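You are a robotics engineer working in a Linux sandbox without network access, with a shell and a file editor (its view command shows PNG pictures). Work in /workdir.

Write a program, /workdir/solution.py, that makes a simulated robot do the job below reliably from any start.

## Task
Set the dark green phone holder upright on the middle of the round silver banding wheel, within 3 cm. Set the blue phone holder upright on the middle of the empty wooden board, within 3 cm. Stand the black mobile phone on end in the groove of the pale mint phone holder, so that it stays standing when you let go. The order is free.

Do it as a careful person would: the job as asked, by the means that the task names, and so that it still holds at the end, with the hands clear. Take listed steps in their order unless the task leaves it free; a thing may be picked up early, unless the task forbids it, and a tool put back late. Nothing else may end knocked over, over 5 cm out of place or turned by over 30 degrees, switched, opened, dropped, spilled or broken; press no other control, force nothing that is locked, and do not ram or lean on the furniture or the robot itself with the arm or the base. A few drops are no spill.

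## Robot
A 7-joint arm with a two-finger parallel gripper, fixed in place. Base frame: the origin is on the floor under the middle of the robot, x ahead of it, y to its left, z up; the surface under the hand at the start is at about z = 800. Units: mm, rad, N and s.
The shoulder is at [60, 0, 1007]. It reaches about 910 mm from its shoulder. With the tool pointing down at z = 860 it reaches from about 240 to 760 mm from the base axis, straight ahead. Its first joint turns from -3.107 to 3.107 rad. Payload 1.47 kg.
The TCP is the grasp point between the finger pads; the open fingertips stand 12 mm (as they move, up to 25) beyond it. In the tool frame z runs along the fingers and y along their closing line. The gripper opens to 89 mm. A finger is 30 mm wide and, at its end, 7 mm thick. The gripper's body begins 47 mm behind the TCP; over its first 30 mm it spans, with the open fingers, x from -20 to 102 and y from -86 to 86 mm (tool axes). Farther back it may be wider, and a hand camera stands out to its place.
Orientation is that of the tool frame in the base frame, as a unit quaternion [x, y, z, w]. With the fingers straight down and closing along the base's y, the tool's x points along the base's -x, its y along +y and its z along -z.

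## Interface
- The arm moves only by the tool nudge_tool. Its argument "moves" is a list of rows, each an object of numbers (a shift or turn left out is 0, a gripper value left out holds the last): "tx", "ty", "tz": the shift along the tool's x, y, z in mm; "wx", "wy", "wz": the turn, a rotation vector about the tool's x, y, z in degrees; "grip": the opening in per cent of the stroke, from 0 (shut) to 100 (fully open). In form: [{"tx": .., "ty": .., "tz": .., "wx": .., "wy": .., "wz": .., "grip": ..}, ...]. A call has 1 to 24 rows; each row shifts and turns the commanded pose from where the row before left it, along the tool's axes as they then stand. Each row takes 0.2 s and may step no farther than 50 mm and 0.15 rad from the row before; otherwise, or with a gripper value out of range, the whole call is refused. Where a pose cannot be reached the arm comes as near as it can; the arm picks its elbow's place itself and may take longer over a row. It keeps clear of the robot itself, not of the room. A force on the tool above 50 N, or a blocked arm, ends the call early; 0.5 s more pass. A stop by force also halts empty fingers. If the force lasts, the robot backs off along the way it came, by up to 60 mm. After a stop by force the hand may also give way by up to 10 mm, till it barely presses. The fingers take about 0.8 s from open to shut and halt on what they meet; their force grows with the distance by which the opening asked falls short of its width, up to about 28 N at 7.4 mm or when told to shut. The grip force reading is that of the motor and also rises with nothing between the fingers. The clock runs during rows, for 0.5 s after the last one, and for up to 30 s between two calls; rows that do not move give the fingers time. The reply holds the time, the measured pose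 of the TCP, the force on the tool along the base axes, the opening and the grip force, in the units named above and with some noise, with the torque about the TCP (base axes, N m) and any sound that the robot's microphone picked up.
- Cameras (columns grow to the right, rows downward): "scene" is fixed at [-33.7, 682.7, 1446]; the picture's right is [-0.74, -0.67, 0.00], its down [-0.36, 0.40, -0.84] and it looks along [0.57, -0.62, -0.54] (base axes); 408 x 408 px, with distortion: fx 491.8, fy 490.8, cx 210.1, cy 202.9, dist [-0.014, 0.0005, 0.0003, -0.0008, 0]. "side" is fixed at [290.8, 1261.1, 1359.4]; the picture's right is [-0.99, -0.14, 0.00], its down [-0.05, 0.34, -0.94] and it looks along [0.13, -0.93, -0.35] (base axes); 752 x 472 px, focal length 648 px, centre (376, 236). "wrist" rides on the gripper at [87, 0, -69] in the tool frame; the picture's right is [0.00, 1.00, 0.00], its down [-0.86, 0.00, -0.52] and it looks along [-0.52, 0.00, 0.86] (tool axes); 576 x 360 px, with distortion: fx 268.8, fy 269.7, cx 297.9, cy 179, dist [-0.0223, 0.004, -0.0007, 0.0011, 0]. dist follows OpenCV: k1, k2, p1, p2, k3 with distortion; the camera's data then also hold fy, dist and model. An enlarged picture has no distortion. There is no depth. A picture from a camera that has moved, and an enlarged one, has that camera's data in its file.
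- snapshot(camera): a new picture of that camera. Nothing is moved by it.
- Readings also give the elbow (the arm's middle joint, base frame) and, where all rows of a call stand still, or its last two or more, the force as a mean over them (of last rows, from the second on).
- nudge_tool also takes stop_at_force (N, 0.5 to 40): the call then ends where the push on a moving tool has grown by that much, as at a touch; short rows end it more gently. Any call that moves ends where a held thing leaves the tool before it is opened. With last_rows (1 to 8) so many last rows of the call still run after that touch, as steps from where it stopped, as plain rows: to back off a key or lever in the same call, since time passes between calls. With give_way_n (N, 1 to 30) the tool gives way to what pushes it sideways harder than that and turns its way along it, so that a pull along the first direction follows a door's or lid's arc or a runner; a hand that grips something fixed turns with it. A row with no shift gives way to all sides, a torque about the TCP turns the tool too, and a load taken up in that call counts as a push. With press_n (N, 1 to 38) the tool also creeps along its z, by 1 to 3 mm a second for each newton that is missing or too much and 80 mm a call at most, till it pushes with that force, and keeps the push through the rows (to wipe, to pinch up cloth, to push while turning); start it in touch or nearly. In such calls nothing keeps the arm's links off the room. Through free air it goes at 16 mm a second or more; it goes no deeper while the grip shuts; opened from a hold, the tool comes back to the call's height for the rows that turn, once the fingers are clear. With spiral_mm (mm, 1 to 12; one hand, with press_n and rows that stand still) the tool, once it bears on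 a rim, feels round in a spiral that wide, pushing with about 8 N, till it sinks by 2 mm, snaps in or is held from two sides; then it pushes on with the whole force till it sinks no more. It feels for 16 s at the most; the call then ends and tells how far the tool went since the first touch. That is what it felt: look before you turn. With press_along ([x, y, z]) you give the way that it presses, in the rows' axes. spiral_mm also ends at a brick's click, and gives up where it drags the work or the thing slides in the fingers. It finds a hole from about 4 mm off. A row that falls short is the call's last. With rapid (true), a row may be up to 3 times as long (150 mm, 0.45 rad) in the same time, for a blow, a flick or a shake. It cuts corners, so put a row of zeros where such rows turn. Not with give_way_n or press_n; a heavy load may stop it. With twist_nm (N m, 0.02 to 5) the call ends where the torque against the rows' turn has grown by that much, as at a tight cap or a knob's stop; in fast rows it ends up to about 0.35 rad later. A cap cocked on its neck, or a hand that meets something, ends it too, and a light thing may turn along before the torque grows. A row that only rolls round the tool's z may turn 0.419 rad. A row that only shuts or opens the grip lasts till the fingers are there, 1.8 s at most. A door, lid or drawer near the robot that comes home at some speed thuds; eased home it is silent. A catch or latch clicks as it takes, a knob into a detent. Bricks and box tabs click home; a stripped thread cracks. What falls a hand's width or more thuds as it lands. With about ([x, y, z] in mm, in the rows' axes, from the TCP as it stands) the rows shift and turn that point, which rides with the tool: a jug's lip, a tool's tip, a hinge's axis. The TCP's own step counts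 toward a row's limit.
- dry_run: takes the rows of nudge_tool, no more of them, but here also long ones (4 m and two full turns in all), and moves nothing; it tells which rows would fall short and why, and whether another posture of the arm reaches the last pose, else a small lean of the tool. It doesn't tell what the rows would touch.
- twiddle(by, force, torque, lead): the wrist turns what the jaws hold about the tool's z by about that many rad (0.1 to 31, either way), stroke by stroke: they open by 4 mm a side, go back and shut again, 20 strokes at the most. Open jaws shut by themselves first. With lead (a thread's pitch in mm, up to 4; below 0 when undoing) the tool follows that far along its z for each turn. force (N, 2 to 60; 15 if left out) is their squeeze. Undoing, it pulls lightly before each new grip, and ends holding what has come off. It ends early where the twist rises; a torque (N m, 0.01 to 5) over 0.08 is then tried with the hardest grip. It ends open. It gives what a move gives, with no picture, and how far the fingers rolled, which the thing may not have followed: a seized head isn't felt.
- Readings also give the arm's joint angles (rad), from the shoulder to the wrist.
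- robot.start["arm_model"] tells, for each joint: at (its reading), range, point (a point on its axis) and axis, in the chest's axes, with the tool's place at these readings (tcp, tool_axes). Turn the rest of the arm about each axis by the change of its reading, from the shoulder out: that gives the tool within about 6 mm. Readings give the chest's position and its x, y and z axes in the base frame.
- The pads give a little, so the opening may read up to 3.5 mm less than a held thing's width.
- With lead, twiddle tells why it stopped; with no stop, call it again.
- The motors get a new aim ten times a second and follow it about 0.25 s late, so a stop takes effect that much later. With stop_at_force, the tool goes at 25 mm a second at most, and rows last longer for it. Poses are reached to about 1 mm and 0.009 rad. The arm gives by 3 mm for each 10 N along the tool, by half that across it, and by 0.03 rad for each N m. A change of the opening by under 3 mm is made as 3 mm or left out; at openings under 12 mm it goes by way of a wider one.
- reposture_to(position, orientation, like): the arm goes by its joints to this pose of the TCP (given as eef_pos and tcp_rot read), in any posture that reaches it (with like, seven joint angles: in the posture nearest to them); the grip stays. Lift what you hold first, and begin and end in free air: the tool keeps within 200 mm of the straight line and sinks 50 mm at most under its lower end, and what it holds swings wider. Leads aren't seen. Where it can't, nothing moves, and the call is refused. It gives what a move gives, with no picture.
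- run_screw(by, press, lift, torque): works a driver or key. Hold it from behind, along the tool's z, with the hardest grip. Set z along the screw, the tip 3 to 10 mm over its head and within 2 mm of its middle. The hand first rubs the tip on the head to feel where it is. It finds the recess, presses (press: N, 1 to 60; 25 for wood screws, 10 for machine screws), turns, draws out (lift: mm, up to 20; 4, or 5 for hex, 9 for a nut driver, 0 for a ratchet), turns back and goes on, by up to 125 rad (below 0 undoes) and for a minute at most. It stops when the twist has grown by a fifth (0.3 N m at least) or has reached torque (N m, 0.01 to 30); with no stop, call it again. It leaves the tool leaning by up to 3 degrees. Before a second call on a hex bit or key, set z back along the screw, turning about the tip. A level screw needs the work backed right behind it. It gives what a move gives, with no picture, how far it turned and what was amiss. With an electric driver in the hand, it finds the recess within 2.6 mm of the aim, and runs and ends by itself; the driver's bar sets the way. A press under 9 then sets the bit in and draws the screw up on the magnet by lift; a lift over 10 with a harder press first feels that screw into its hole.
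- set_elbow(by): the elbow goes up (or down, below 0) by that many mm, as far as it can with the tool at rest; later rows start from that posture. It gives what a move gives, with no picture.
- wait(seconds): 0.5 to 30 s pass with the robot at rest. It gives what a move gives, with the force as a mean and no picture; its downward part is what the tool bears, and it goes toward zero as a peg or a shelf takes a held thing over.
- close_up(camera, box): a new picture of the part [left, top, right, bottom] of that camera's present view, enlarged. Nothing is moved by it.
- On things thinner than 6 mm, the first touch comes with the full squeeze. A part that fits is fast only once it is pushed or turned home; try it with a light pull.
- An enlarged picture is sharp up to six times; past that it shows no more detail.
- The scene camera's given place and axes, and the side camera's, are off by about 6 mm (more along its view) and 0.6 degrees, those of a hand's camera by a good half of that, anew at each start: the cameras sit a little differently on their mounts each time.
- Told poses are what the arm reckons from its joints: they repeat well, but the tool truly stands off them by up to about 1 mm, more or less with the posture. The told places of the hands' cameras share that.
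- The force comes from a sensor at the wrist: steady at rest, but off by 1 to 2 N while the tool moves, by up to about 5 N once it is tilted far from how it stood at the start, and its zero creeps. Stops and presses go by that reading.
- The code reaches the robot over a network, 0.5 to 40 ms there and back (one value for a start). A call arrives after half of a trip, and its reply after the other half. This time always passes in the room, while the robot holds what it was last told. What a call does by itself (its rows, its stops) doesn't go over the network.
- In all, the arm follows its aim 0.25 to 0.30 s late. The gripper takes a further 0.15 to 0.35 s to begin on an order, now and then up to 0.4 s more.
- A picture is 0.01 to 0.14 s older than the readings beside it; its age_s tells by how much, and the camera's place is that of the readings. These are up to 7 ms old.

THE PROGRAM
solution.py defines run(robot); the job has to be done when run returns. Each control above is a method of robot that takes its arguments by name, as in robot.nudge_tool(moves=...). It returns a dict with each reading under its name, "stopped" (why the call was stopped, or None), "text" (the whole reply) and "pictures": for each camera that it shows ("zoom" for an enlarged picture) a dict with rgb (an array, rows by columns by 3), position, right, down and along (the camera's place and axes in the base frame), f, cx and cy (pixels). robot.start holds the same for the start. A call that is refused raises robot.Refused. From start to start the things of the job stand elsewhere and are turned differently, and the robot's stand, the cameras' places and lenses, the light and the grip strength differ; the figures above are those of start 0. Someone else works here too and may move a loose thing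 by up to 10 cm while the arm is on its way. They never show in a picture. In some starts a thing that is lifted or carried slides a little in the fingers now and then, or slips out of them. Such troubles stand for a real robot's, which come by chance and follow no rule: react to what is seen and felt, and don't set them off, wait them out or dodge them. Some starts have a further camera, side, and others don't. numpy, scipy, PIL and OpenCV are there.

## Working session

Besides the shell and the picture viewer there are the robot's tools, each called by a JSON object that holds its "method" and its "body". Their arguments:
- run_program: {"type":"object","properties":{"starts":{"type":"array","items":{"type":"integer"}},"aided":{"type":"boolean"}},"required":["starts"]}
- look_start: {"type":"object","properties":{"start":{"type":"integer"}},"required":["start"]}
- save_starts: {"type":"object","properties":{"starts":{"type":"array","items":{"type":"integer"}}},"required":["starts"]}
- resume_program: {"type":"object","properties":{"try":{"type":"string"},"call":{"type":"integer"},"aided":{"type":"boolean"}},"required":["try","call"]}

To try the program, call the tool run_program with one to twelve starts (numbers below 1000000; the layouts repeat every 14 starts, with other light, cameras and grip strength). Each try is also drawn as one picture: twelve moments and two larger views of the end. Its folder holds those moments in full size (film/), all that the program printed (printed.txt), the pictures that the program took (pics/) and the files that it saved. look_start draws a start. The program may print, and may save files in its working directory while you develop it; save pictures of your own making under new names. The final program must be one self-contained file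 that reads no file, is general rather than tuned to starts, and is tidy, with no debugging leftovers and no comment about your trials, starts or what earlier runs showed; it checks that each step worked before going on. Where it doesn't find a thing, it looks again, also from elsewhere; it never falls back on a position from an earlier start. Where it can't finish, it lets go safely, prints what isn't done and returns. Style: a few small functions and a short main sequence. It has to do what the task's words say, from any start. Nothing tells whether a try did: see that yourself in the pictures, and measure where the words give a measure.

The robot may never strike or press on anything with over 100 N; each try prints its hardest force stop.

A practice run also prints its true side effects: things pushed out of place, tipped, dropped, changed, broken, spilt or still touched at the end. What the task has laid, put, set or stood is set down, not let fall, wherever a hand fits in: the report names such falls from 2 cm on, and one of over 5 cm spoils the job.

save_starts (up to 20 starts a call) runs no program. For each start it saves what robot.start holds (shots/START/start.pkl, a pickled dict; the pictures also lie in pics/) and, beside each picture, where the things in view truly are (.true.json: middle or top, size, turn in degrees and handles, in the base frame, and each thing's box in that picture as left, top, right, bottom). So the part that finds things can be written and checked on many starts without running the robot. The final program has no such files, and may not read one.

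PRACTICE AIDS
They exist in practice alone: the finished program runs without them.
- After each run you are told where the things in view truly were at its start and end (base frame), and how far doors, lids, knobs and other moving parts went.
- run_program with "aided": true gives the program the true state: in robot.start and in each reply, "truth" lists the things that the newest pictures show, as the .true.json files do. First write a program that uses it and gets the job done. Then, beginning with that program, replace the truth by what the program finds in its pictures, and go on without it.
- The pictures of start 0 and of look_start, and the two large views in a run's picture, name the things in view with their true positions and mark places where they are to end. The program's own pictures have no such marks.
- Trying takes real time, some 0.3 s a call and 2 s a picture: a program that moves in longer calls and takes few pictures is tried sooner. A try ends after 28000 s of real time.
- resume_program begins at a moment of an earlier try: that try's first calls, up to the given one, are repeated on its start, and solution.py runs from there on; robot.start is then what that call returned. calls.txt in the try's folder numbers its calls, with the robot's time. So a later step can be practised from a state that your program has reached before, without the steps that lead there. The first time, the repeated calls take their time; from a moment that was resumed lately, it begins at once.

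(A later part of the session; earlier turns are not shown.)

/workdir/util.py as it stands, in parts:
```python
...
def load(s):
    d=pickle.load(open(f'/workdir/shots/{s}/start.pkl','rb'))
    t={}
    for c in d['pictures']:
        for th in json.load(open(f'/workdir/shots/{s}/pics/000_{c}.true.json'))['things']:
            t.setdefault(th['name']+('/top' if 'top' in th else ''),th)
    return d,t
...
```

{"method": "run_program", "body": {"starts": [1,2,3,4,5,6,7,8,9,10,11,12], "aided": true}}

```text
start 1: the program ran to its end; ended at 273 s after 222 calls; force stops 0; side effects: none; picture: runs/005_start1/film.png
truly, at the start (base frame, mm): dark green phone holder middle [705.0, 256.0, 817.0], turned 82.0 degrees; banding wheel top top [690.0, -170.0, 860.0], turned -90.0 degrees; blue phone holder middle [753.0, 76.0, 818.0], turned 134.0 degrees; ware board top [368.0, -89.0, 812.0], turned -85.0 degrees; mobile phone middle [565.0, 178.0, 805.0], turned -35.0 degrees; mint phone holder groove top [480.0, 350.0, 806.0], turned -90.0 degrees; ware board middle [368.0, -89.0, 806.0], turned -85.0 degrees; needle tool middle [611.0, 21.0, 805.0], turned -138.0 degrees; banding wheel middle [690.0, -170.0, 854.0], turned to 0.0 degrees (shut 0.0, open 360.0); banding wheel base middle [690.0, -170.0, 820.0], turned -90.0 degrees
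truly, at the end (base frame, mm): dark green phone holder middle [692.0, 220.0, 817.0], turned 98.0 degrees; banding wheel top top [690.0, -170.0, 860.0], turned -90.0 degrees; blue phone holder middle [369.0, -90.0, 830.0], turned 137.0 degrees; ware board top [368.0, -89.0, 812.0], turned -85.0 degrees; mobile phone middle [481.0, 379.0, 878.0], turned -1.0 degrees; mint phone holder groove top [480.0, 352.0, 806.0], turned -91.0 degrees; needle tool middle [597.0, 29.0, 805.0], turned -130.0 degrees; mint phone holder middle [480.0, 360.0, 820.0], turned -91.0 degrees; lime green phone holder middle [825.0, 325.0, 820.0], turned -171.0 degrees; banding wheel middle [690.0, -170.0, 854.0], turned to 0.0 degrees (shut 0.0, open 360.0)
truly, parts that move: banding wheel turns from 0 (shut) to 360 (open) degrees: 0 at the start, 0 to 0 on the way, 0 at the end; phone side button slides from 0 (shut) to 1 (open) mm: -0 at the start, -0 to -0 on the way, -0 at the end; kiln door latch turns from 0 (shut) to 90 (open) degrees: -0 at the start, -0 to -0 on the way, -0 at the end; volume up button slides from 0 (shut) to 1 (open) mm: -0 at the start, -0 to -0 on the way, -0 at the end; volume down button slides from 0 (shut) to 1 (open) mm: -0 at the start, -0 to -0 on the way, -0 at the end
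  stopped 28 stopped in row 6: the held thing left the tool; the commanded pose is now the measured one
SETBACK a move was stopped: stopped in row 6: the held thing left the tool; the commanded pose is now the measured one
  moved green [705. 256. 800.] [702.0, 250.0, 817.0] 79.0
  stopped 61 stopped in row 6: the held thing left the tool; the commanded pose is now the measured one
SETBACK a move was stopped: stopped in row 6: the held thing left the tool; the commanded pose is now the measured one
  moved green [702. 250. 800.] [701.0, 246.0, 817.0] 79.0
  stopped 93 stopped in row 6: the held thing left the tool; the commanded pose is now the measured one
SETBACK a move was stopped: stopped in row 6: the held thing left the tool; the commanded pose is now the measured one
  moved green [701. 246. 800.] [692.0, 220.0, 817.0] 98.0
  stopped 126 stopped in row 8: the held thing left the tool; the commanded pose is now the measured one
SETBACK a move was stopped: stopped in row 8: the held thing left the tool; the commanded pose is now the measured one
  moved blue [753.  76. 800.] [661.0, 34.0, 818.0] 136.0
touch True 2.7
  moved blue [661.  34. 800.] [369.0, -90.0, 830.0] 137.0
touch True 1.1
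lean [ 0.  -0.5 -2.3]
touch True -1.8 [-0.2 -0.2 -0.7]
  moved phone [565. 178. 800.] [481.0, 379.0, 878.0] -1.0

start 2: the program ran to its end; ended at 155 s after 116 calls; force stops 0; side effects: none; picture: runs/005_start2/film.png
truly, at the start (base frame, mm): dark green phone holder middle [734.0, 132.0, 817.0], turned 74.0 degrees; banding wheel top top [640.0, -120.0, 860.0], turned -90.0 degrees; blue phone holder middle [695.0, 250.0, 818.0], turned 4.0 degrees; ware board top [316.0, 61.0, 812.0], turned -84.0 degrees; mobile phone middle [586.0, 305.0, 806.0], turned -3.0 degrees; mint phone holder groove top [430.0, 400.0, 806.0], turned -90.0 degrees; bisque phone holder middle [500.0, -299.0, 818.0], turned -10.0 degrees; banding wheel middle [640.0, -120.0, 854.0], turned to 0.0 degrees (shut 0.0, open 360.0); damp clay phone holder middle [640.0, -301.0, 819.0], turned 10.0 degrees; banding wheel base middle [640.0, -120.0, 820.0], turned -90.0 degrees; ware board middle [316.0, 61.0, 806.0], turned -84.0 degrees; phone charging pad middle [580.0, -465.0, 805.0], turned -90.0 degrees; needle tool middle [561.0, 71.0, 805.0], turned -138.0 degrees
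truly, at the end (base frame, mm): dark green phone holder middle [640.0, -119.0, 877.0], turned 74.0 degrees; banding wheel top top [640.0, -120.0, 860.0], turned -90.0 degrees; blue phone holder middle [316.0, 61.0, 830.0], turned -116.0 degrees; ware board top [316.0, 61.0, 812.0], turned -84.0 degrees; mobile phone middle [431.0, 428.0, 878.0], turned 0.0 degrees; mint phone holder groove top [430.0, 400.0, 806.0], turned -90.0 degrees; needle tool middle [561.0, 71.0, 805.0], turned -138.0 degrees; banding wheel middle [640.0, -120.0, 854.0], turned to -0.1 degrees (shut 0.0, open 360.0); lime green phone holder middle [775.0, 375.0, 820.0], turned -171.0 degrees; black glaze brush middle [814.0, -25.0, 806.0], turned -87.0 degrees; banding wheel base middle [640.0, -120.0, 820.0], turned -90.0 degrees; mint glaze jar lid middle [973.0, 155.0, 889.0], turned -96.0 degrees; lime glaze jar lid middle [965.0, 270.0, 889.0], turned -90.0 degrees; red glaze brush middle [859.0, -20.0, 806.0], turned -82.0 degrees; mint phone holder middle [430.0, 409.0, 820.0], turned -90.0 degrees; ware board middle [316.0, 61.0, 806.0], turned -84.0 degrees
truly, parts that move: banding wheel turns from 0 (shut) to 360 (open) degrees: 0 at the start, -0.1 to 0 on the way, -0.1 at the end; phone side button slides from 0 (shut) to 1 (open) mm: -0 at the start, -0 to -0 on the way, -0 at the end; volume down button slides from 0 (shut) to 1 (open) mm: -0 at the start, -0 to -0 on the way, -0 at the end; volume up button slides from 0 (shut) to 1 (open) mm: -0 at the start, -0 to -0 on the way, -0 at the end
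touch True 0.8
  moved green [734. 132. 800.] [640.0, -119.0, 877.0] 74.0
touch True -0.4
  moved blue [695. 250. 800.] [316.0, 61.0, 830.0] -116.0
touch True 0.6
lean [-0.8 -1.  -2.9]
touch True -2.1 [-0.6 -0.9 -0.6]
  moved phone [586. 305. 800.] [431.0, 428.0, 878.0] 0.0

start 3: the program ran to its end; ended at 191 s after 146 calls; force stops 0; side effects: none; picture: runs/005_start3/film.png
truly, at the start (base frame, mm): dark green phone holder middle [729.0, 236.0, 817.0], turned -93.0 degrees; banding wheel top top [690.0, -170.0, 860.0], turned -90.0 degrees; blue phone holder middle [765.0, -5.0, 818.0], turned -25.0 degrees; ware board top [351.0, -98.0, 812.0], turned -168.0 degrees; mobile phone middle [636.0, 255.0, 806.0], turned -3.0 degrees; mint phone holder groove top [480.0, 350.0, 806.0], turned -90.0 degrees; mint phone holder middle [480.0, 358.0, 820.0], turned -90.0 degrees
truly, at the end (base frame, mm): dark green phone holder middle [690.0, -170.0, 877.0], turned -93.0 degrees; banding wheel top top [690.0, -170.0, 860.0], turned -90.0 degrees; blue phone holder middle [352.0, -98.0, 830.0], turned -118.0 degrees; ware board top [351.0, -98.0, 812.0], turned -168.0 degrees; mobile phone middle [480.0, 377.0, 878.0], turned 0.0 degrees; mint phone holder groove top [480.0, 350.0, 806.0], turned -90.0 degrees; needle tool middle [611.0, 21.0, 805.0], turned -138.0 degrees; mint phone holder middle [480.0, 359.0, 820.0], turned -90.0 degrees; lime green phone holder middle [825.0, 325.0, 820.0], turned -171.0 degrees; banding wheel middle [690.0, -170.0, 854.0], turned to 0.0 degrees (shut 0.0, open 360.0)
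truly, parts that move: banding wheel turns from 0 (shut) to 360 (open) degrees: 0 at the start, 0 to 0.2 on the way, 0 at the end; phone side button slides from 0 (shut) to 1 (open) mm: -0 at the start, -0 to -0 on the way, -0 at the end; volume down button slides from 0 (shut) to 1 (open) mm: -0 at the start, -0 to -0 on the way, -0 at the end; volume up button slides from 0 (shut) to 1 (open) mm: -0 at the start, -0 to -0 on the way, -0 at the end
touch True 0.2
  moved green [729. 236. 800.] [690.0, -170.0, 877.0] -93.0
SETBACK a move was stopped: stopped in row 8: the force on the tool changed by as much as was asked; the commanded pose now lies on the row's line, as far along as the tool got
  moved blue [765.  -5. 800.] [785.0, 76.0, 818.0] -27.0
touch True 0.4
  moved blue [783.  76. 800.] [352.0, -98.0, 830.0] -118.0
touch True -0.5
lean [-0.4 -0.2 -2. ]
touch True -1.4 [-0.5 -0.1  0.2]
  moved phone [636. 255. 800.] [480.0, 377.0, 878.0] 0.0

start 4: the program ran to its end; ended at 336 s after 265 calls; force stops 0; side effects: ware board was pushed out of place; needle tool was pushed out of place; picture: runs/005_start4/film.png
truly, at the start (base frame, mm): dark green phone holder middle [803.0, 158.0, 817.0], turned -138.0 degrees; banding wheel top top [640.0, -220.0, 860.0], turned -90.0 degrees; blue phone holder middle [709.0, 37.0, 818.0], turned -118.0 degrees; ware board top [352.0, -94.0, 812.0], turned -99.0 degrees; mobile phone middle [581.0, 351.0, 805.0], turned 143.0 degrees; mint phone holder groove top [430.0, 300.0, 806.0], turned -90.0 degrees; ware board middle [352.0, -94.0, 806.0], turned -99.0 degrees; banding wheel middle [640.0, -220.0, 854.0], turned to 0.0 degrees (shut 0.0, open 360.0); bisque phone holder middle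 [500.0, -399.0, 818.0], turned -10.0 degrees; banding wheel base middle [640.0, -220.0, 820.0], turned -90.0 degrees; needle tool middle [561.0, -29.0, 805.0], turned -138.0 degrees; damp clay phone holder middle [639.0, -401.0, 819.0], turned 10.0 degrees
truly, at the end (base frame, mm): dark green phone holder middle [641.0, -219.0, 877.0], turned -143.0 degrees; banding wheel top top [640.0, -220.0, 860.0], turned -90.0 degrees; blue phone holder middle [240.0, -132.0, 830.0], turned -175.0 degrees; ware board top [246.0, -131.0, 812.0], turned -90.0 degrees; mobile phone middle [430.0, 327.0, 878.0], turned 0.0 degrees; mint phone holder groove top [431.0, 300.0, 806.0], turned -90.0 degrees; phone side button middle [469.0, 336.0, 898.0], slid to -0.0 (shut 0.0, open 1.0); lime green phone holder middle [775.0, 275.0, 820.0], turned -171.0 degrees; needle tool middle [430.0, 5.0, 805.0], turned -120.0 degrees; mint phone holder middle [431.0, 308.0, 820.0], turned -90.0 degrees; lime glaze jar lid middle [965.0, 170.0, 889.0], turned -90.0 degrees; mint glaze jar lid middle [973.0, 55.0, 889.0], turned -96.0 degrees; green glaze jar lid middle [973.0, 285.0, 889.0], turned -81.0 degrees; lime glaze jar middle [965.0, 170.0, 846.0], turned -90.0 degrees
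truly, parts that move: banding wheel turns from 0 (shut) to 360 (open) degrees: 0 at the start, 0 to 0.3 on the way, 0.3 at the end; phone side button slides from 0 (shut) to 1 (open) mm: -0 at the start, -0 to -0 on the way, -0 at the end; volume down button slides from 0 (shut) to 1 (open) mm: -0 at the start, -0 to -0 on the way, -0 at the end; volume up button slides from 0 (shut) to 1 (open) mm: -0 at the start, -0 to -0 on the way, -0 at the end
SETBACK the fingers shut to 0 mm
  moved green [803. 158. 800.] [819.0, 69.0, 817.0] -143.0
touch True 0.5
  moved green [819.  69. 800.] [641.0, -219.0, 877.0] -143.0
SETBACK a move was stopped: stopped in row 2: the force on the tool changed by as much as was asked; the commanded pose now lies on the row's line, as far along as the tool got
  moved blue [709.  37. 800.] [362.0, -90.0, 829.0] -146.0
  moved board [352. -94. 800.] [246.0, -131.0, 806.0] -90.0
touch True -2.0
  moved blue [362. -90. 797.] [240.0, -132.0, 830.0] -175.0
  stopped 152 stopped in row 10: the held thing left the tool; the commanded pose is now the measured one
SETBACK a move was stopped: stopped in row 10: the held thing left the tool; the commanded pose is now the measured one
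  moved phone [581. 351. 800.] [539.0, 360.0, 806.0] -165.0
  stopped 191 stopped in row 5: the held thing left the tool; the commanded pose is now the measured one
SETBACK a move was stopped: stopped in row 5: the held thing left the tool; the commanded pose is now the measured one
touch True 5.5
lean [ 0.1 -1.7 -3.2]
touch True -0.9 [ 0.3 -2.  -0.3]
  moved phone [539. 361. 800.] [430.0, 327.0, 878.0] 0.0

start 5: the program ran to its end; ended at 246 s after 198 calls; force stops 0; side effects: none; picture: runs/005_start5/film.png
truly, at the start (base frame, mm): dark green phone holder middle [693.0, -21.0, 817.0], turned 113.0 degrees; banding wheel top top [640.0, -220.0, 860.0], turned -90.0 degrees; blue phone holder middle [600.0, 184.0, 818.0], turned 40.0 degrees; ware board top [322.0, -73.0, 812.0], turned -93.0 degrees; mobile phone middle [620.0, 327.0, 805.0], turned -125.0 degrees; mint phone holder groove top [430.0, 300.0, 806.0], turned -90.0 degrees; mint phone holder middle [430.0, 308.0, 820.0], turned -90.0 degrees; ware board middle [322.0, -73.0, 806.0], turned -93.0 degrees; needle tool middle [561.0, -29.0, 805.0], turned -138.0 degrees
truly, at the end (base frame, mm): dark green phone holder middle [640.0, -220.0, 877.0], turned 113.0 degrees; banding wheel top top [640.0, -220.0, 860.0], turned -91.0 degrees; blue phone holder middle [323.0, -74.0, 830.0], turned 130.0 degrees; ware board top [322.0, -73.0, 812.0], turned -93.0 degrees; mobile phone middle [431.0, 328.0, 878.0], turned 0.0 degrees; mint phone holder groove top [430.0, 301.0, 806.0], turned -90.0 degrees; needle tool middle [561.0, -29.0, 805.0], turned -138.0 degrees; lime green phone holder middle [775.0, 275.0, 820.0], turned -171.0 degrees; mint phone holder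 middle [430.0, 309.0, 820.0], turned -90.0 degrees; lime glaze jar lid middle [965.0, 170.0, 889.0], turned -90.0 degrees; mint glaze jar lid middle [973.0, 55.0, 889.0], turned -96.0 degrees; green glaze jar lid middle [973.0, 285.0, 889.0], turned -81.0 degrees; lime glaze jar middle [965.0, 170.0, 846.0], turned -90.0 degrees
truly, parts that move: banding wheel turns from 0 (shut) to 360 (open) degrees: 0 at the start, -1 to 0 on the way, -1 at the end; phone side button slides from 0 (shut) to 1 (open) mm: -0 at the start, -0 to -0 on the way, -0 at the end; volume down button slides from 0 (shut) to 1 (open) mm: -0 at the start, -0 to -0 on the way, -0 at the end; volume up button slides from 0 (shut) to 1 (open) mm: -0 at the start, -0 to -0 on the way, -0 at the end
touch True 2.6
  moved green [693. -21. 800.] [640.0, -220.0, 877.0] 113.0
touch True 0.4
  moved blue [600. 184. 800.] [323.0, -74.0, 830.0] 130.0
  stopped 82 stopped in row 5: the held thing left the tool; the commanded pose is now the measured one
SETBACK a move was stopped: stopped in row 5: the held thing left the tool; the commanded pose is now the measured one
  stopped 121 stopped in row 5: the held thing left the tool; the commanded pose is now the measured one
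SETBACK a move was stopped: stopped in row 5: the held thing left the tool; the commanded pose is now the measured one
touch True 0.5
lean [-0.4 -0.1 -1.9]
touch True -2.1 [-0.3  0.   0.3]
  moved phone [618. 327. 800.] [431.0, 328.0, 878.0] 0.0

start 6: the program ran to its end; ended at 156 s after 113 calls; force stops 0; side effects: none; picture: runs/005_start6/film.png
truly, at the start (base frame, mm): dark green phone holder middle [704.0, 264.0, 817.0], turned -92.0 degrees; banding wheel top top [640.0, -120.0, 860.0], turned -90.0 degrees; blue phone holder middle [807.0, 194.0, 818.0], turned 81.0 degrees; ware board top [304.0, 114.0, 812.0], turned -106.0 degrees; mobile phone middle [551.0, 263.0, 805.0], turned -32.0 degrees; mint phone holder groove top [430.0, 400.0, 806.0], turned -90.0 degrees; banding wheel middle [640.0, -120.0, 854.0], turned to 0.0 degrees (shut 0.0, open 360.0); banding wheel base middle [640.0, -120.0, 820.0], turned -90.0 degrees; bisque phone holder middle [500.0, -299.0, 818.0], turned -10.0 degrees; needle tool middle [561.0, 71.0, 805.0], turned -138.0 degrees; ware board middle [304.0, 114.0, 806.0], turned -106.0 degrees; damp clay phone holder middle [639.0, -301.0, 819.0], turned 10.0 degrees; black glaze brush middle [814.0, -25.0, 806.0], turned -87.0 degrees; bisque test tile middle [780.0, -270.0, 803.0], turned -86.0 degrees
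truly, at the end (base frame, mm): dark green phone holder middle [640.0, -120.0, 877.0], turned -92.0 degrees; banding wheel top top [640.0, -120.0, 860.0], turned -90.0 degrees; blue phone holder middle [305.0, 113.0, 830.0], turned -8.0 degrees; ware board top [304.0, 114.0, 812.0], turned -106.0 degrees; mobile phone middle [429.0, 427.0, 878.0], turned 0.0 degrees; needle tool middle [561.0, 71.0, 805.0], turned -138.0 degrees; banding wheel middle [640.0, -120.0, 854.0], turned to 0.2 degrees (shut 0.0, open 360.0); lime green phone holder middle [775.0, 375.0, 820.0], turned -171.0 degrees; black glaze brush middle [814.0, -25.0, 806.0], turned -87.0 degrees; banding wheel base middle [640.0, -120.0, 820.0], turned -90.0 degrees; mint glaze jar lid middle [973.0, 155.0, 889.0], turned -96.0 degrees; lime glaze jar lid middle [965.0, 270.0, 889.0], turned -90.0 degrees; red glaze brush middle [859.0, -20.0, 806.0], turned -82.0 degrees; mint phone holder middle [430.0, 408.0, 820.0], turned -90.0 degrees; ware board middle [304.0, 114.0, 806.0], turned -106.0 degrees
truly, parts that move: banding wheel turns from 0 (shut) to 360 (open) degrees: 0 at the start, 0 to 0.2 on the way, 0.2 at the end; kiln door latch turns from 0 (shut) to 90 (open) degrees: -0 at the start, -0 to -0 on the way, -0 at the end; phone side button slides from 0 (shut) to 1 (open) mm: -0 at the start, -0 to -0 on the way, -0 at the end; volume down button slides from 0 (shut) to 1 (open) mm: -0 at the start, -0 to -0 on the way, -0 at the end; volume up button slides from 0 (shut) to 1 (open) mm: -0 at the start, -0 to -0 on the way, -0 at the end
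touch True 0.1
  moved green [704. 264. 800.] [640.0, -120.0, 877.0] -92.0
touch True -0.7
  moved blue [807. 194. 800.] [305.0, 113.0, 830.0] -8.0
touch True -0.1
lean [-0.5 -0.3 -2.7]
touch True -2.0 [-0.2 -0.5 -0.5]
  moved phone [551. 263. 800.] [429.0, 427.0, 878.0] 0.0

start 7: the program ran to its end; ended at 147 s after 109 calls; force stops 0; side effects: none; picture: runs/005_start7/film.png
truly, at the start (base frame, mm): dark green phone holder middle [700.0, 42.0, 817.0], turned -25.0 degrees; banding wheel top top [640.0, -170.0, 860.0], turned -90.0 degrees; blue phone holder middle [818.0, 213.0, 818.0], turned 163.0 degrees; ware board top [327.0, -93.0, 812.0], turned -115.0 degrees; mobile phone middle [591.0, 294.0, 805.0], turned 46.0 degrees; mint phone holder groove top [430.0, 350.0, 806.0], turned -90.0 degrees; ware board middle [327.0, -93.0, 806.0], turned -115.0 degrees; banding wheel middle [640.0, -170.0, 854.0], turned to 0.0 degrees (shut 0.0, open 360.0); needle tool middle [561.0, 21.0, 805.0], turned -138.0 degrees; bisque phone holder middle [500.0, -349.0, 818.0], turned -10.0 degrees; banding wheel base middle [640.0, -170.0, 820.0], turned -90.0 degrees; damp clay phone holder middle [640.0, -351.0, 819.0], turned 10.0 degrees
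truly, at the end (base frame, mm): dark green phone holder middle [640.0, -169.0, 877.0], turned -25.0 degrees; banding wheel top top [640.0, -170.0, 860.0], turned -90.0 degrees; blue phone holder middle [327.0, -93.0, 830.0], turned -77.0 degrees; ware board top [327.0, -93.0, 812.0], turned -115.0 degrees; mobile phone middle [430.0, 380.0, 878.0], turned 0.0 degrees; mint phone holder groove top [430.0, 353.0, 806.0], turned -90.0 degrees; needle tool middle [561.0, 21.0, 805.0], turned -138.0 degrees; lime green phone holder middle [775.0, 325.0, 820.0], turned -171.0 degrees; banding wheel middle [640.0, -170.0, 854.0], turned to 0.0 degrees (shut 0.0, open 360.0); mint phone holder middle [430.0, 362.0, 820.0], turned -90.0 degrees; lime glaze jar lid middle [965.0, 220.0, 889.0], turned -90.0 degrees; mint glaze jar lid middle [973.0, 105.0, 889.0], turned -96.0 degrees; black glaze brush middle [814.0, -75.0, 806.0], turned -87.0 degrees; banding wheel base middle [640.0, -170.0, 820.0], turned -90.0 degrees
truly, parts that move: banding wheel turns from 0 (shut) to 360 (open) degrees: 0 at the start, 0 to 0 on the way, 0 at the end; volume down button slides from 0 (shut) to 1 (open) mm: -0 at the start, -0 to -0 on the way, -0 at the end; phone side button slides from 0 (shut) to 1 (open) mm: -0 at the start, -0 to -0 on the way, -0 at the end; volume up button slides from 0 (shut) to 1 (open) mm: -0 at the start, -0 to -0 on the way, -0 at the end
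touch True 0.8
  moved green [700.  42. 800.] [640.0, -169.0, 877.0] -25.0
touch True 0.9
  moved blue [818. 213. 800.] [327.0, -93.0, 830.0] -77.0
touch True -0.2
lean [ 0.6  0.3 -0.6]
touch True 0.0 [0.5 0.5 0.8]
  moved phone [591. 294. 800.] [430.0, 380.0, 878.0] 0.0
  moved mint [430. 358. 800.] [430.0, 362.0, 820.0] -90.0

start 8: the program ran to its end; ended at 146 s after 116 calls; force stops 0; side effects: none; picture: runs/005_start8/film.png
truly, at the start (base frame, mm): dark green phone holder middle [679.0, 60.0, 817.0], turned -175.0 degrees; banding wheel top top [640.0, -170.0, 860.0], turned -90.0 degrees; blue phone holder middle [622.0, 381.0, 818.0], turned -56.0 degrees; ware board top [360.0, 107.0, 812.0], turned 96.0 degrees; mobile phone middle [586.0, 202.0, 805.0], turned 70.0 degrees; mint phone holder groove top [430.0, 350.0, 806.0], turned -90.0 degrees; mint phone holder middle [430.0, 358.0, 820.0], turned -90.0 degrees
truly, at the end (base frame, mm): dark green phone holder middle [640.0, -171.0, 877.0], turned -174.0 degrees; banding wheel top top [640.0, -170.0, 860.0], turned -90.0 degrees; blue phone holder middle [360.0, 108.0, 830.0], turned -86.0 degrees; ware board top [360.0, 107.0, 812.0], turned 96.0 degrees; mobile phone middle [429.0, 378.0, 878.0], turned 0.0 degrees; mint phone holder groove top [430.0, 351.0, 806.0], turned -90.0 degrees; needle tool middle [561.0, 21.0, 805.0], turned -138.0 degrees; lime green phone holder middle [775.0, 325.0, 820.0], turned -171.0 degrees; ware board middle [360.0, 107.0, 806.0], turned 96.0 degrees; mint phone holder middle [430.0, 359.0, 820.0], turned -90.0 degrees; banding wheel middle [640.0, -170.0, 854.0], turned to -0.2 degrees (shut 0.0, open 360.0); lime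 glaze jar lid middle [965.0, 220.0, 889.0], turned -90.0 degrees; mint glaze jar lid middle [973.0, 105.0, 889.0], turned -96.0 degrees; black glaze brush middle [814.0, -75.0, 806.0], turned -87.0 degrees; banding wheel base middle [640.0, -170.0, 820.0], turned -90.0 degrees
truly, parts that move: banding wheel turns from 0 (shut) to 360 (open) degrees: 0 at the start, -0.2 to 0 on the way, -0.2 at the end; volume up button slides from 0 (shut) to 1 (open) mm: -0 at the start, -0 to -0 on the way, -0 at the end; volume down button slides from 0 (shut) to 1 (open) mm: -0 at the start, -0 to -0 on the way, -0 at the end; kiln door latch turns from 0 (shut) to 90 (open) degrees: -0 at the start, -0 to -0 on the way, -0 at the end; phone side button slides from 0 (shut) to 1 (open) mm: -0 at the start, -0 to -0 on the way, -0 at the end
touch True -0.2
  moved green [679.  60. 800.] [640.0, -171.0, 877.0] -174.0
touch True 3.0
  moved blue [622. 381. 800.] [360.0, 108.0, 830.0] -86.0
touch True 0.8
lean [ 0.   0.8 -1.8]
touch True -1.8 [0.  0.1 0.8]
  moved phone [586. 202. 800.] [429.0, 378.0, 878.0] 0.0

start 9: the program ran to its end; ended at 152 s after 108 calls; force stops 0; side effects: none; picture: runs/005_start9/film.png
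truly, at the start (base frame, mm): dark green phone holder middle [730.0, 88.0, 817.0], turned -83.0 degrees; banding wheel top top [640.0, -170.0, 860.0], turned -90.0 degrees; blue phone holder middle [854.0, 153.0, 818.0], turned -62.0 degrees; ware board top [352.0, 71.0, 812.0], turned 95.0 degrees; mobile phone middle [552.0, 350.0, 805.0], turned -161.0 degrees; mint phone holder groove top [430.0, 350.0, 806.0], turned -90.0 degrees; ware board middle [352.0, 71.0, 806.0], turned 95.0 degrees; needle tool middle [561.0, 21.0, 805.0], turned -138.0 degrees; banding wheel middle [640.0, -170.0, 854.0], turned to 0.0 degrees (shut 0.0, open 360.0); banding wheel base middle [640.0, -170.0, 820.0], turned -90.0 degrees; phone side button middle [523.0, 317.0, 806.0], slid to -0.0 (shut 0.0, open 1.0); mint phone holder middle [430.0, 358.0, 820.0], turned -90.0 degrees
truly, at the end (base frame, mm): dark green phone holder middle [640.0, -171.0, 877.0], turned -143.0 degrees; banding wheel top top [640.0, -170.0, 860.0], turned -90.0 degrees; blue phone holder middle [352.0, 72.0, 830.0], turned 178.0 degrees; ware board top [352.0, 71.0, 812.0], turned 95.0 degrees; mobile phone middle [431.0, 378.0, 878.0], turned 0.0 degrees; mint phone holder groove top [430.0, 351.0, 806.0], turned -90.0 degrees; needle tool middle [561.0, 21.0, 805.0], turned -138.0 degrees; lime green phone holder middle [775.0, 325.0, 820.0], turned -171.0 degrees; mint phone holder middle [430.0, 359.0, 820.0], turned -90.0 degrees; banding wheel middle [640.0, -170.0, 854.0], turned to -0.3 degrees (shut 0.0, open 360.0); lime glaze jar lid middle [965.0, 220.0, 889.0], turned -90.0 degrees; ware board middle [352.0, 71.0, 806.0], turned 95.0 degrees; mint glaze jar lid middle [973.0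, 105.0, 889.0], turned -96.0 degrees; black glaze brush middle [814.0, -75.0, 806.0], turned -87.0 degrees; banding wheel base middle [640.0, -170.0, 820.0], turned -90.0 degrees
truly, parts that move: banding wheel turns from 0 (shut) to 360 (open) degrees: 0 at the start, -0.4 to 0 on the way, -0.3 at the end; phone side button slides from 0 (shut) to 1 (open) mm: -0 at the start, -0 to -0 on the way, -0 at the end; volume down button slides from 0 (shut) to 1 (open) mm: -0 at the start, -0 to -0 on the way, -0 at the end; volume up button slides from 0 (shut) to 1 (open) mm: -0 at the start, -0 to -0 on the way, -0 at the end
touch True 0.6
  moved green [730.  88. 800.] [640.0, -171.0, 877.0] -143.0
touch True 2.2
  moved blue [854. 153. 800.] [352.0, 72.0, 830.0] 178.0
touch True -0.1
lean [ 0.3 -0.5 -2.4]
touch True -1.5 [ 0.7 -0.4  0. ]
  moved phone [552. 350. 800.] [431.0, 378.0, 878.0] 0.0

start 10: the program ran to its end; ended at 163 s after 117 calls; force stops 0; side effects: none; picture: runs/005_start10/film.png
truly, at the start (base frame, mm): dark green phone holder middle [735.0, -78.0, 817.0], turned -113.0 degrees; banding wheel top top [640.0, -370.0, 860.0], turned -90.0 degrees; blue phone holder middle [806.0, 225.0, 818.0], turned -89.0 degrees; ware board top [324.0, -253.0, 812.0], turned 6.0 degrees; mobile phone middle [599.0, 72.0, 805.0], turned 171.0 degrees; mint phone holder groove top [430.0, 150.0, 806.0], turned -90.0 degrees; ware board middle [324.0, -253.0, 806.0], turned 6.0 degrees; needle tool middle [561.0, -179.0, 805.0], turned -138.0 degrees; banding wheel middle [640.0, -370.0, 854.0], turned to 0.0 degrees (shut 0.0, open 360.0); banding wheel base middle [640.0, -370.0, 820.0], turned -90.0 degrees; bisque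 phone holder middle [500.0, -549.0, 818.0], turned -10.0 degrees; damp clay phone holder middle [639.0, -551.0, 819.0], turned 10.0 degrees
truly, at the end (base frame, mm): dark green phone holder middle [641.0, -371.0, 877.0], turned -113.0 degrees; banding wheel top top [640.0, -370.0, 860.0], turned -90.0 degrees; blue phone holder middle [323.0, -255.0, 830.0], turned -59.0 degrees; ware board top [324.0, -253.0, 812.0], turned 6.0 degrees; mobile phone middle [430.0, 178.0, 878.0], turned 0.0 degrees; lime green phone holder middle [775.0, 125.0, 820.0], turned -171.0 degrees; mint phone holder middle [430.0, 159.0, 820.0], turned -90.0 degrees; green glaze jar lid middle [973.0, 135.0, 889.0], turned -81.0 degrees; blue glaze jar lid middle [965.0, 250.0, 889.0], turned -81.0 degrees; lime glaze jar lid middle [965.0, 20.0, 889.0], turned -90.0 degrees; thick dowel middle [789.0, 410.0, 813.0], turned -86.0 degrees; slab guide stick middle [630.0, 472.0, 815.0], turned -90.0 degrees; needle tool middle [561.0, -179.0, 805.0], turned -138.0 degrees
truly, parts that move: banding wheel turns from 0 (shut) to 360 (open) degrees: 0 at the start, 0 to 0.3 on the way, 0.3 at the end; volume up button slides from 0 (shut) to 1 (open) mm: -0 at the start, -0 to -0 on the way, -0 at the end; volume down button slides from 0 (shut) to 1 (open) mm: -0 at the start, -0 to -0 on the way, -0 at the end; phone side button slides from 0 (shut) to 1 (open) mm: -0 at the start, -0 to -0 on the way, -0 at the end
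touch True 0.5
  moved green [735. -78. 800.] [641.0, -371.0, 877.0] -113.0
touch True 0.9
touch True -0.1
lean [-0.5 -0.8 -3.4]
touch True -2.2 [-0.9 -0.8 -1.2]
  moved blue [806. 225. 800.] [323.0, -255.0, 830.0] -59.0
  moved phone [599.  72. 800.] [430.0, 178.0, 878.0] 0.0

start 11: the program ran to its end; ended at 155 s after 120 calls; force stops 0; side effects: none; picture: runs/005_start11/film.png
truly, at the start (base frame, mm): dark green phone holder middle [595.0, 437.0, 817.0], turned 74.0 degrees; banding wheel top top [690.0, -170.0, 860.0], turned -90.0 degrees; blue phone holder middle [910.0, 193.0, 818.0], turned -161.0 degrees; ware board top [379.0, -103.0, 812.0], turned 102.0 degrees; mobile phone middle [745.0, 111.0, 805.0], turned 166.0 degrees; mint phone holder groove top [480.0, 350.0, 806.0], turned -90.0 degrees; ware board middle [379.0, -103.0, 806.0], turned 102.0 degrees; needle tool middle [611.0, 21.0, 805.0], turned -138.0 degrees; banding wheel middle [690.0, -170.0, 854.0], turned to 0.0 degrees (shut 0.0, open 360.0); banding wheel base middle [690.0, -170.0, 820.0], turned -90.0 degrees; bisque phone holder middle [550.0, -349.0, 818.0], turned -10.0 degrees; damp clay phone holder middle [689.0, -351.0, 819.0], turned 10.0 degrees
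truly, at the end (base frame, mm): dark green phone holder middle [689.0, -170.0, 877.0], turned 75.0 degrees; banding wheel top top [690.0, -170.0, 860.0], turned -90.0 degrees; blue phone holder middle [379.0, -104.0, 830.0], turned -101.0 degrees; ware board top [379.0, -103.0, 812.0], turned 102.0 degrees; mobile phone middle [480.0, 378.0, 878.0], turned 0.0 degrees; mint phone holder groove top [480.0, 351.0, 806.0], turned -90.0 degrees; needle tool middle [611.0, 21.0, 805.0], turned -138.0 degrees; phone side button middle [518.0, 386.0, 898.0], slid to -0.0 (shut 0.0, open 1.0); mint phone holder middle [480.0, 359.0, 820.0], turned -90.0 degrees; lime green phone holder middle [825.0, 325.0, 820.0], turned -171.0 degrees; banding wheel middle [690.0, -170.0, 854.0], turned to 0.2 degrees (shut 0.0, open 360.0)
truly, parts that move: banding wheel turns from 0 (shut) to 360 (open) degrees: 0 at the start, 0 to 1.3 on the way, 0.2 at the end; phone side button slides from 0 (shut) to 1 (open) mm: -0 at the start, -0 to -0 on the way, -0 at the end; volume down button slides from 0 (shut) to 1 (open) mm: -0 at the start, -0 to -0 on the way, -0 at the end; volume up button slides from 0 (shut) to 1 (open) mm: -0 at the start, -0 to -0 on the way, -0 at the end
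touch True 0.6
  moved green [595. 437. 800.] [689.0, -170.0, 877.0] 75.0
touch True 0.6
  moved blue [910. 193. 800.] [379.0, -104.0, 830.0] -101.0
touch True -0.4
lean [ 0.4 -0.1 -2.1]
touch True -2.3 [ 0.6 -0.5 -0.1]
  moved phone [745. 111. 800.] [480.0, 378.0, 878.0] 0.0

start 12: the program ran to its end; ended at 181 s after 142 calls; force stops 0; side effects: none; picture: runs/005_start12/film.png
truly, at the start (base frame, mm): dark green phone holder middle [693.0, 175.0, 817.0], turned -3.0 degrees; banding wheel top top [640.0, -170.0, 860.0], turned -90.0 degrees; blue phone holder middle [697.0, 67.0, 818.0], turned 0.0 degrees; ware board top [344.0, 126.0, 812.0], turned 92.0 degrees; mobile phone middle [553.0, 296.0, 805.0], turned -4.0 degrees; mint phone holder groove top [430.0, 350.0, 806.0], turned -90.0 degrees; banding wheel middle [640.0, -170.0, 854.0], turned to 0.0 degrees (shut 0.0, open 360.0); bisque phone holder middle [500.0, -349.0, 818.0], turned -10.0 degrees; banding wheel base middle [640.0, -170.0, 820.0], turned -90.0 degrees; damp clay phone holder middle [639.0, -351.0, 819.0], turned 10.0 degrees; needle tool middle [561.0, 21.0, 805.0], turned -138.0 degrees
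truly, at the end (base frame, mm): dark green phone holder middle [639.0, -170.0, 877.0], turned -2.0 degrees; banding wheel top top [640.0, -170.0, 860.0], turned -90.0 degrees; blue phone holder middle [344.0, 126.0, 830.0], turned -90.0 degrees; ware board top [344.0, 126.0, 812.0], turned 92.0 degrees; mobile phone middle [431.0, 378.0, 878.0], turned 0.0 degrees; mint phone holder groove top [430.0, 350.0, 806.0], turned -90.0 degrees; needle tool middle [561.0, 21.0, 805.0], turned -138.0 degrees; lime green phone holder middle [775.0, 325.0, 820.0], turned -171.0 degrees; banding wheel middle [640.0, -170.0, 854.0], turned to 0.1 degrees (shut 0.0, open 360.0); mint phone holder middle [430.0, 359.0, 820.0], turned -90.0 degrees; lime glaze jar lid middle [965.0, 220.0, 889.0], turned -90.0 degrees; ware board middle [344.0, 126.0, 806.0], turned 92.0 degrees; mint glaze jar lid middle [973.0, 105.0, 889.0], turned -96.0 degrees; black glaze brush middle [814.0, -75.0, 806.0], turned -87.0 degrees; banding wheel base middle [640.0, -170.0, 820.0], turned -90.0 degrees
truly, parts that move: banding wheel turns from 0 (shut) to 360 (open) degrees: 0 at the start, -0.1 to 0.1 on the way, 0.1 at the end; kiln door latch turns from 0 (shut) to 90 (open) degrees: -0 at the start, -0 to -0 on the way, -0 at the end; phone side button slides from 0 (shut) to 1 (open) mm: -0 at the start, -0 to -0 on the way, -0 at the end; volume down button slides from 0 (shut) to 1 (open) mm: -0 at the start, -0 to -0 on the way, -0 at the end; volume up button slides from 0 (shut) to 1 (open) mm: -0 at the start, -0 to -0 on the way, -0 at the end
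SETBACK the fingers shut to 0 mm
  moved green [693. 175. 800.] [779.0, 165.0, 817.0] -2.0
touch True 0.5
  moved green [779. 165. 800.] [639.0, -170.0, 877.0] -2.0
touch True 0.4
  moved blue [697.  67. 800.] [344.0, 126.0, 830.0] -90.0
touch True 0.6
lean [-0.5  0.  -1.2]
touch True -1.8 [-0.1 -0.1  0.8]
  moved phone [553. 296. 800.] [431.0, 378.0, 878.0] 0.0
```

```bash
cd /workdir; cat > dev/trace.py <<'E'
import sys,pickle,numpy as np
from scipy.spatial.transform import Rotation as Rot
np.set_printoptions(suppress=True,precision=1,linewidth=190)
N={'green':'dark green phone holder','blue':'blue phone holder','phone':'mobile phone','board':'ware board','mint':'mint phone holder'}
C=pickle.load(open(f'runs/{sys.argv[1]}/log.pkl','rb'))['calls']; a,b=int(sys.argv[3]),int(sys.argv[4])
for c in C:
    r=c['rep']
    if not a<=c['n']<=b or 'eef_pos' not in r or c['name']=='snapshot': continue
    R=Rot.from_quat(r['tcp_rot']).as_matrix(); o=''
    for k in sys.argv[2].split(','):
        t=[t for t in r.get('truth',[]) if t['name']==N[k] and 'centre' in t]
        if t: t=t[0]; o+=f" {np.array(t['centre']).astype(int)} y{t['yaw']:.0f} t{t['tilt']} rel{R.T@(np.array(t['centre'])-r['eef_pos'])}"
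    print(c['n'],r['clock'],c['name'][:4],len(c['kw'].get('moves',[])),np.array(r['eef_pos']).round().astype(int),'w',r['grip_width'],r['finger_force'],'Fz',r['contact_force'][2],o,(r['stopped'] or '')[11:36])
E
python3 dev/trace.py 005_start1 green 22 30; python3 dev/trace.py 005_start1 green 60 61; python3 dev/trace.py 005_start1 green 92 94; python3 dev/trace.py 005_start1 blue 124 127; echo; python3 dev/trace.py 005_start4 green 19 27;  python3 dev/trace.py 005_start4 blue,board 78 88; echo;  python3 dev/trace.py 005_start4 phone 150 153; python3 dev/trace.py 005_start4 phone 189 192; python3 dev/trace.py 005_start5 phone 80 83;  python3 dev/trace.py 005_start5 phone 120 122; python3 dev/trace.py 005_start3 blue 38 46; python3 dev/trace.py 005_start12 green 20 28
```

```text
22 26.5 nudg 1 [679 233 922] w 88.8 0.0 Fz 0.0  [705 256 817] y82 t0 rel[-26.4 -23.1 104.5] 
23 27.4 nudg 2 [703 240 873] w 88.8 0.0 Fz 0.3  [705 256 817] y82 t0 rel[-15.6  -0.3  56.1] 
24 28.2 nudg 1 [703 240 872] w 88.8 0.0 Fz 0.3  [705 256 817] y82 t0 rel[-16.    0.1  55.1] 
25 30.6 nudg 9 [703 241 831] w 88.8 0.0 Fz 0.2  [705 256 817] y82 t0 rel[-15.4  -0.1  14.1] 
26 31.3 nudg 1 [703 240 832] w 88.8 0.0 Fz 0.0  [705 256 817] y82 t0 rel[-15.6   0.2  14.6] 
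27 33.2 nudg 1 [703 240 832] w 73.5 27.8 Fz 0.2  [705 256 817] y82 t0 rel[-15.7   0.5  15. ] 
28 34.9 nudg 6 [703 241 891] w 62.8 1.0 Fz 0.0  [702 250 817] y79 t0 rel[-8.6  2.2 73.9] row 6: the held thing lef
30 36.5 nudg 1 [703 241 891] w 88.8 0.1 Fz 0.0  [702 250 817] y79 t0 rel[-8.9  2.2 74.3] 
60 70.0 nudg 1 [700 235 832] w 73.5 28.2 Fz 0.1  [702 250 817] y79 t0 rel[-15.5   0.5  14.4] 
61 71.5 nudg 7 [698 234 877] w 52.8 1.8 Fz 0.2  [701 246 817] y79 t0 rel[-11.7  -0.7  60.4] row 6: the held thing lef
92 107.1 nudg 1 [698 231 832] w 73.5 27.6 Fz 0.0  [701 246 817] y79 t0 rel[-15.1   0.3  14.9] 
93 109.1 nudg 6 [698 231 891] w 63.2 0.1 Fz -0.4  [692 220 817] y98 t0 rel[11.6  4.  74.1] row 6: the held thing lef
124 149.4 nudg 3 [761  69 849] w 74.5 28.4 Fz -1.5  [754  75 826] y135 t3 rel[-9.   0.3 23.4] 
126 151.6 nudg 20 [617   8 854] w 22.5 2.1 Fz 0.5  [661  34 818] y137 t0 rel[ 12.1 -49.7  36.3] row 8: the held thing lef

19 23.1 repo 0 [ 752  154 1001] w 88.8 0.1 Fz -0.4  [803 158 817] y-138 t0 rel[-37.2  30.8 184.3] 
20 24.4 nudg 3 [787 162 925] w 88.8 0.1 Fz -1.4  [803 158 817] y-138 t0 rel[-35.3  13.3 102.5] 
22 25.2 nudg 1 [787 161 926] w 88.8 0.0 Fz -0.7  [803 158 817] y-138 t0 rel[-35.8  12.8 103.5] 
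23 26.3 nudg 2 [812 167 877] w 88.8 0.1 Fz -1.1  [814 101 817] y-142 t0 rel[-62.8  50.4  37.9] 
24 27.0 nudg 1 [813 166 878] w 88.8 0.0 Fz -0.7  [819  69 817] y-143 t0 rel[-79.7  76.8  30.7] 
25 27.8 nudg 1 [812 165 879] w 88.8 0.0 Fz -0.8  [819  69 817] y-143 t0 rel[-78.9  76.4  32.5] 
26 28.5 nudg 1 [812 167 876] w 88.8 0.0 Fz -1.0  [819  69 817] y-143 t0 rel[-79.2  77.4  29.9] 
27 30.7 nudg 8 [812 166 837] w 88.8 0.1 Fz -0.8  [819  69 817] y-143 t0 rel[-63.   76.3  -7.1] 
78 96.2 nudg 2 [714  46 864] w 88.8 0.3 Fz -0.1  [709  37 818] y-118 t0 rel[10.3  0.5 45.9] 
79 97.0 nudg 1 [714  46 864] w 88.8 0.1 Fz -0.7  [709  37 818] y-118 t0 rel[10.1  0.2 45.5] 
80 97.7 nudg 1 [714  46 862] w 88.8 0.0 Fz -0.6  [709  37 818] y-118 t0 rel[ 9.8 -0.2 44. ] 
81 98.5 nudg 1 [714  46 864] w 88.8 0.0 Fz -0.9  [709  37 818] y-118 t0 rel[10.2 -0.1 45.6] 
82 100.8 nudg 9 [714  46 821] w 88.8 0.1 Fz -0.9  [709  37 818] y-118 t0 rel[10.4 -0.   3.4] 
83 102.7 nudg 1 [714  46 822] w 73.9 27.5 Fz -0.4  [709  37 818] y-117 t0 rel[10.1 -0.3  3.6] 
84 103.8 nudg 3 [714  46 850] w 73.9 5.5 Fz -1.0  [712  42 818] y-118 t0 rel[ 4.9  0.1 31.9] 
86 108.4 nudg 20 [361 -89 862] w 73.9 27.7 Fz 3.0  [356 -91 830] y-148 t0 rel[ 5.4  0.5 31.8] [ 245 -131  806] y-89 t0 rel[120.9  25.3  55. ] 
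88 109.4 nudg 3 [359 -89 861] w 73.9 28.4 Fz -2.0  [354 -92 831] y-148 t2 rel[ 6.3  0.3 30.4] [ 246 -131  806] y-90 t0 rel[118.7  24.4  54.9] row 2: the force on the t

150 192.5 nudg 7 [589 362 884] w 76.9 28.2 Fz -3.5  [581 352 862] y143 t4 rel[20.2  0.4 14.5] 
152 195.4 nudg 24 [540 369 882] w 18.5 2.0 Fz -1.3  [539 360 806] y-165 t0 rel[39.8  3.4 65.5] row 10: the held thing le
189 235.2 nudg 1 [535 374 821] w 88.8 0.1 Fz -0.8  [539 360 806] y-165 t0 rel[17.9 -0.3 10.7] 
190 237.1 nudg 1 [534 374 822] w 76.9 27.9 Fz 4.1  [538 360 806] y-165 t0 rel[17.8 -0.1 11.6] 
191 238.6 nudg 6 [536 374 867] w 42.8 2.1 Fz -0.8  [539 361 806] y-166 t0 rel[28.8  0.2 55.3] row 5: the held thing lef
80 101.6 nudg 1 [609 335 821] w 88.8 0.0 Fz 0.1  [620 327 805] y-125 t0 rel[17.3  0.  11.9] 
81 103.5 nudg 1 [609 335 821] w 77.2 22.9 Fz 0.8  [620 327 806] y-125 t0 rel[16.9 -0.  11.2] 
82 105.1 nudg 7 [608 335 863] w 42.5 2.7 Fz 0.1  [619 327 806] y-126 t0 rel[27.4  0.3 51.7] row 5: the held thing lef
120 148.9 nudg 1 [608 335 821] w 76.8 22.9 Fz 0.8  [619 327 806] y-126 t0 rel[16.7  0.2 10.6] 
121 150.2 nudg 7 [608 335 856] w 62.0 1.8 Fz -0.2  [618 327 806] y-126 t0 rel[25.9  0.5 45.3] row 5: the held thing lef
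39 53.5 nudg 1 [ 668 -150 1000] w 88.8 0.1 Fz -0.3  [765  -5 818] y-25 t0 rel[107.9  88.4 210.3] 
40 56.8 repo 0 [ 690   -1 1000] w 88.8 0.1 Fz 0.1  [765  -5 818] y-25 t0 rel[ 69.9 -27.9 182.1] 
41 58.7 nudg 3 [731   0 912] w 88.8 0.1 Fz 0.0  [765  -5 818] y-25 t0 rel[ 32.8 -10.3  94.2] 
43 60.2 nudg 1 [731  -1 911] w 88.8 0.0 Fz 0.3  [765  -5 818] y-25 t0 rel[ 32.5 -10.2  93.2] 
44 61.3 nudg 2 [755  -1 864] w 88.8 0.0 Fz 0.4  [780  53 818] y-25 t0 rel[ -0.1 -59.3  45.6] 
45 62.0 nudg 1 [756   0 863] w 88.8 0.1 Fz 0.2  [786  76 818] y-26 t0 rel[ -4.8 -82.   44.6] 
46 62.8 nudg 1 [755  -1 863] w 88.8 0.1 Fz -0.1  [786  76 818] y-26 t0 rel[ -4.8 -82.9  45.3] 
20 24.2 nudg 3 [661 171 923] w 88.8 0.1 Fz 0.0  [693 175 817] y-3 t0 rel[ 31.9  -4.8 105.7] 
22 25.0 nudg 1 [661 171 922] w 88.8 0.1 Fz -0.1  [693 175 817] y-3 t0 rel[ 32.   -4.9 105.3] 
23 26.2 nudg 2 [678 176 872] w 88.8 0.0 Fz 0.0  [757 168 817] y-3 t0 rel[79.2  3.2 55. ] 
24 27.0 nudg 1 [677 176 873] w 88.8 0.1 Fz -0.3  [779 165 817] y-2 t0 rel[102.6   6.   55.7] 
25 27.8 nudg 1 [678 176 872] w 88.8 0.1 Fz 0.2  [779 165 817] y-2 t0 rel[101.7   5.4  55.1] 
26 28.6 nudg 1 [677 176 873] w 88.8 0.0 Fz -0.5  [779 165 817] y-2 t0 rel[102.3   5.6  56.5] 
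27 31.0 nudg 9 [678 176 832] w 88.8 0.2 Fz 0.1  [779 165 817] y-2 t0 rel[101.7   5.3  14.3] 
28 33.0 nudg 1 [678 176 832] w 0.0 22.7 Fz 0.1  [779 165 817] y-2 t0 rel[101.6   5.3  14.5] 
```

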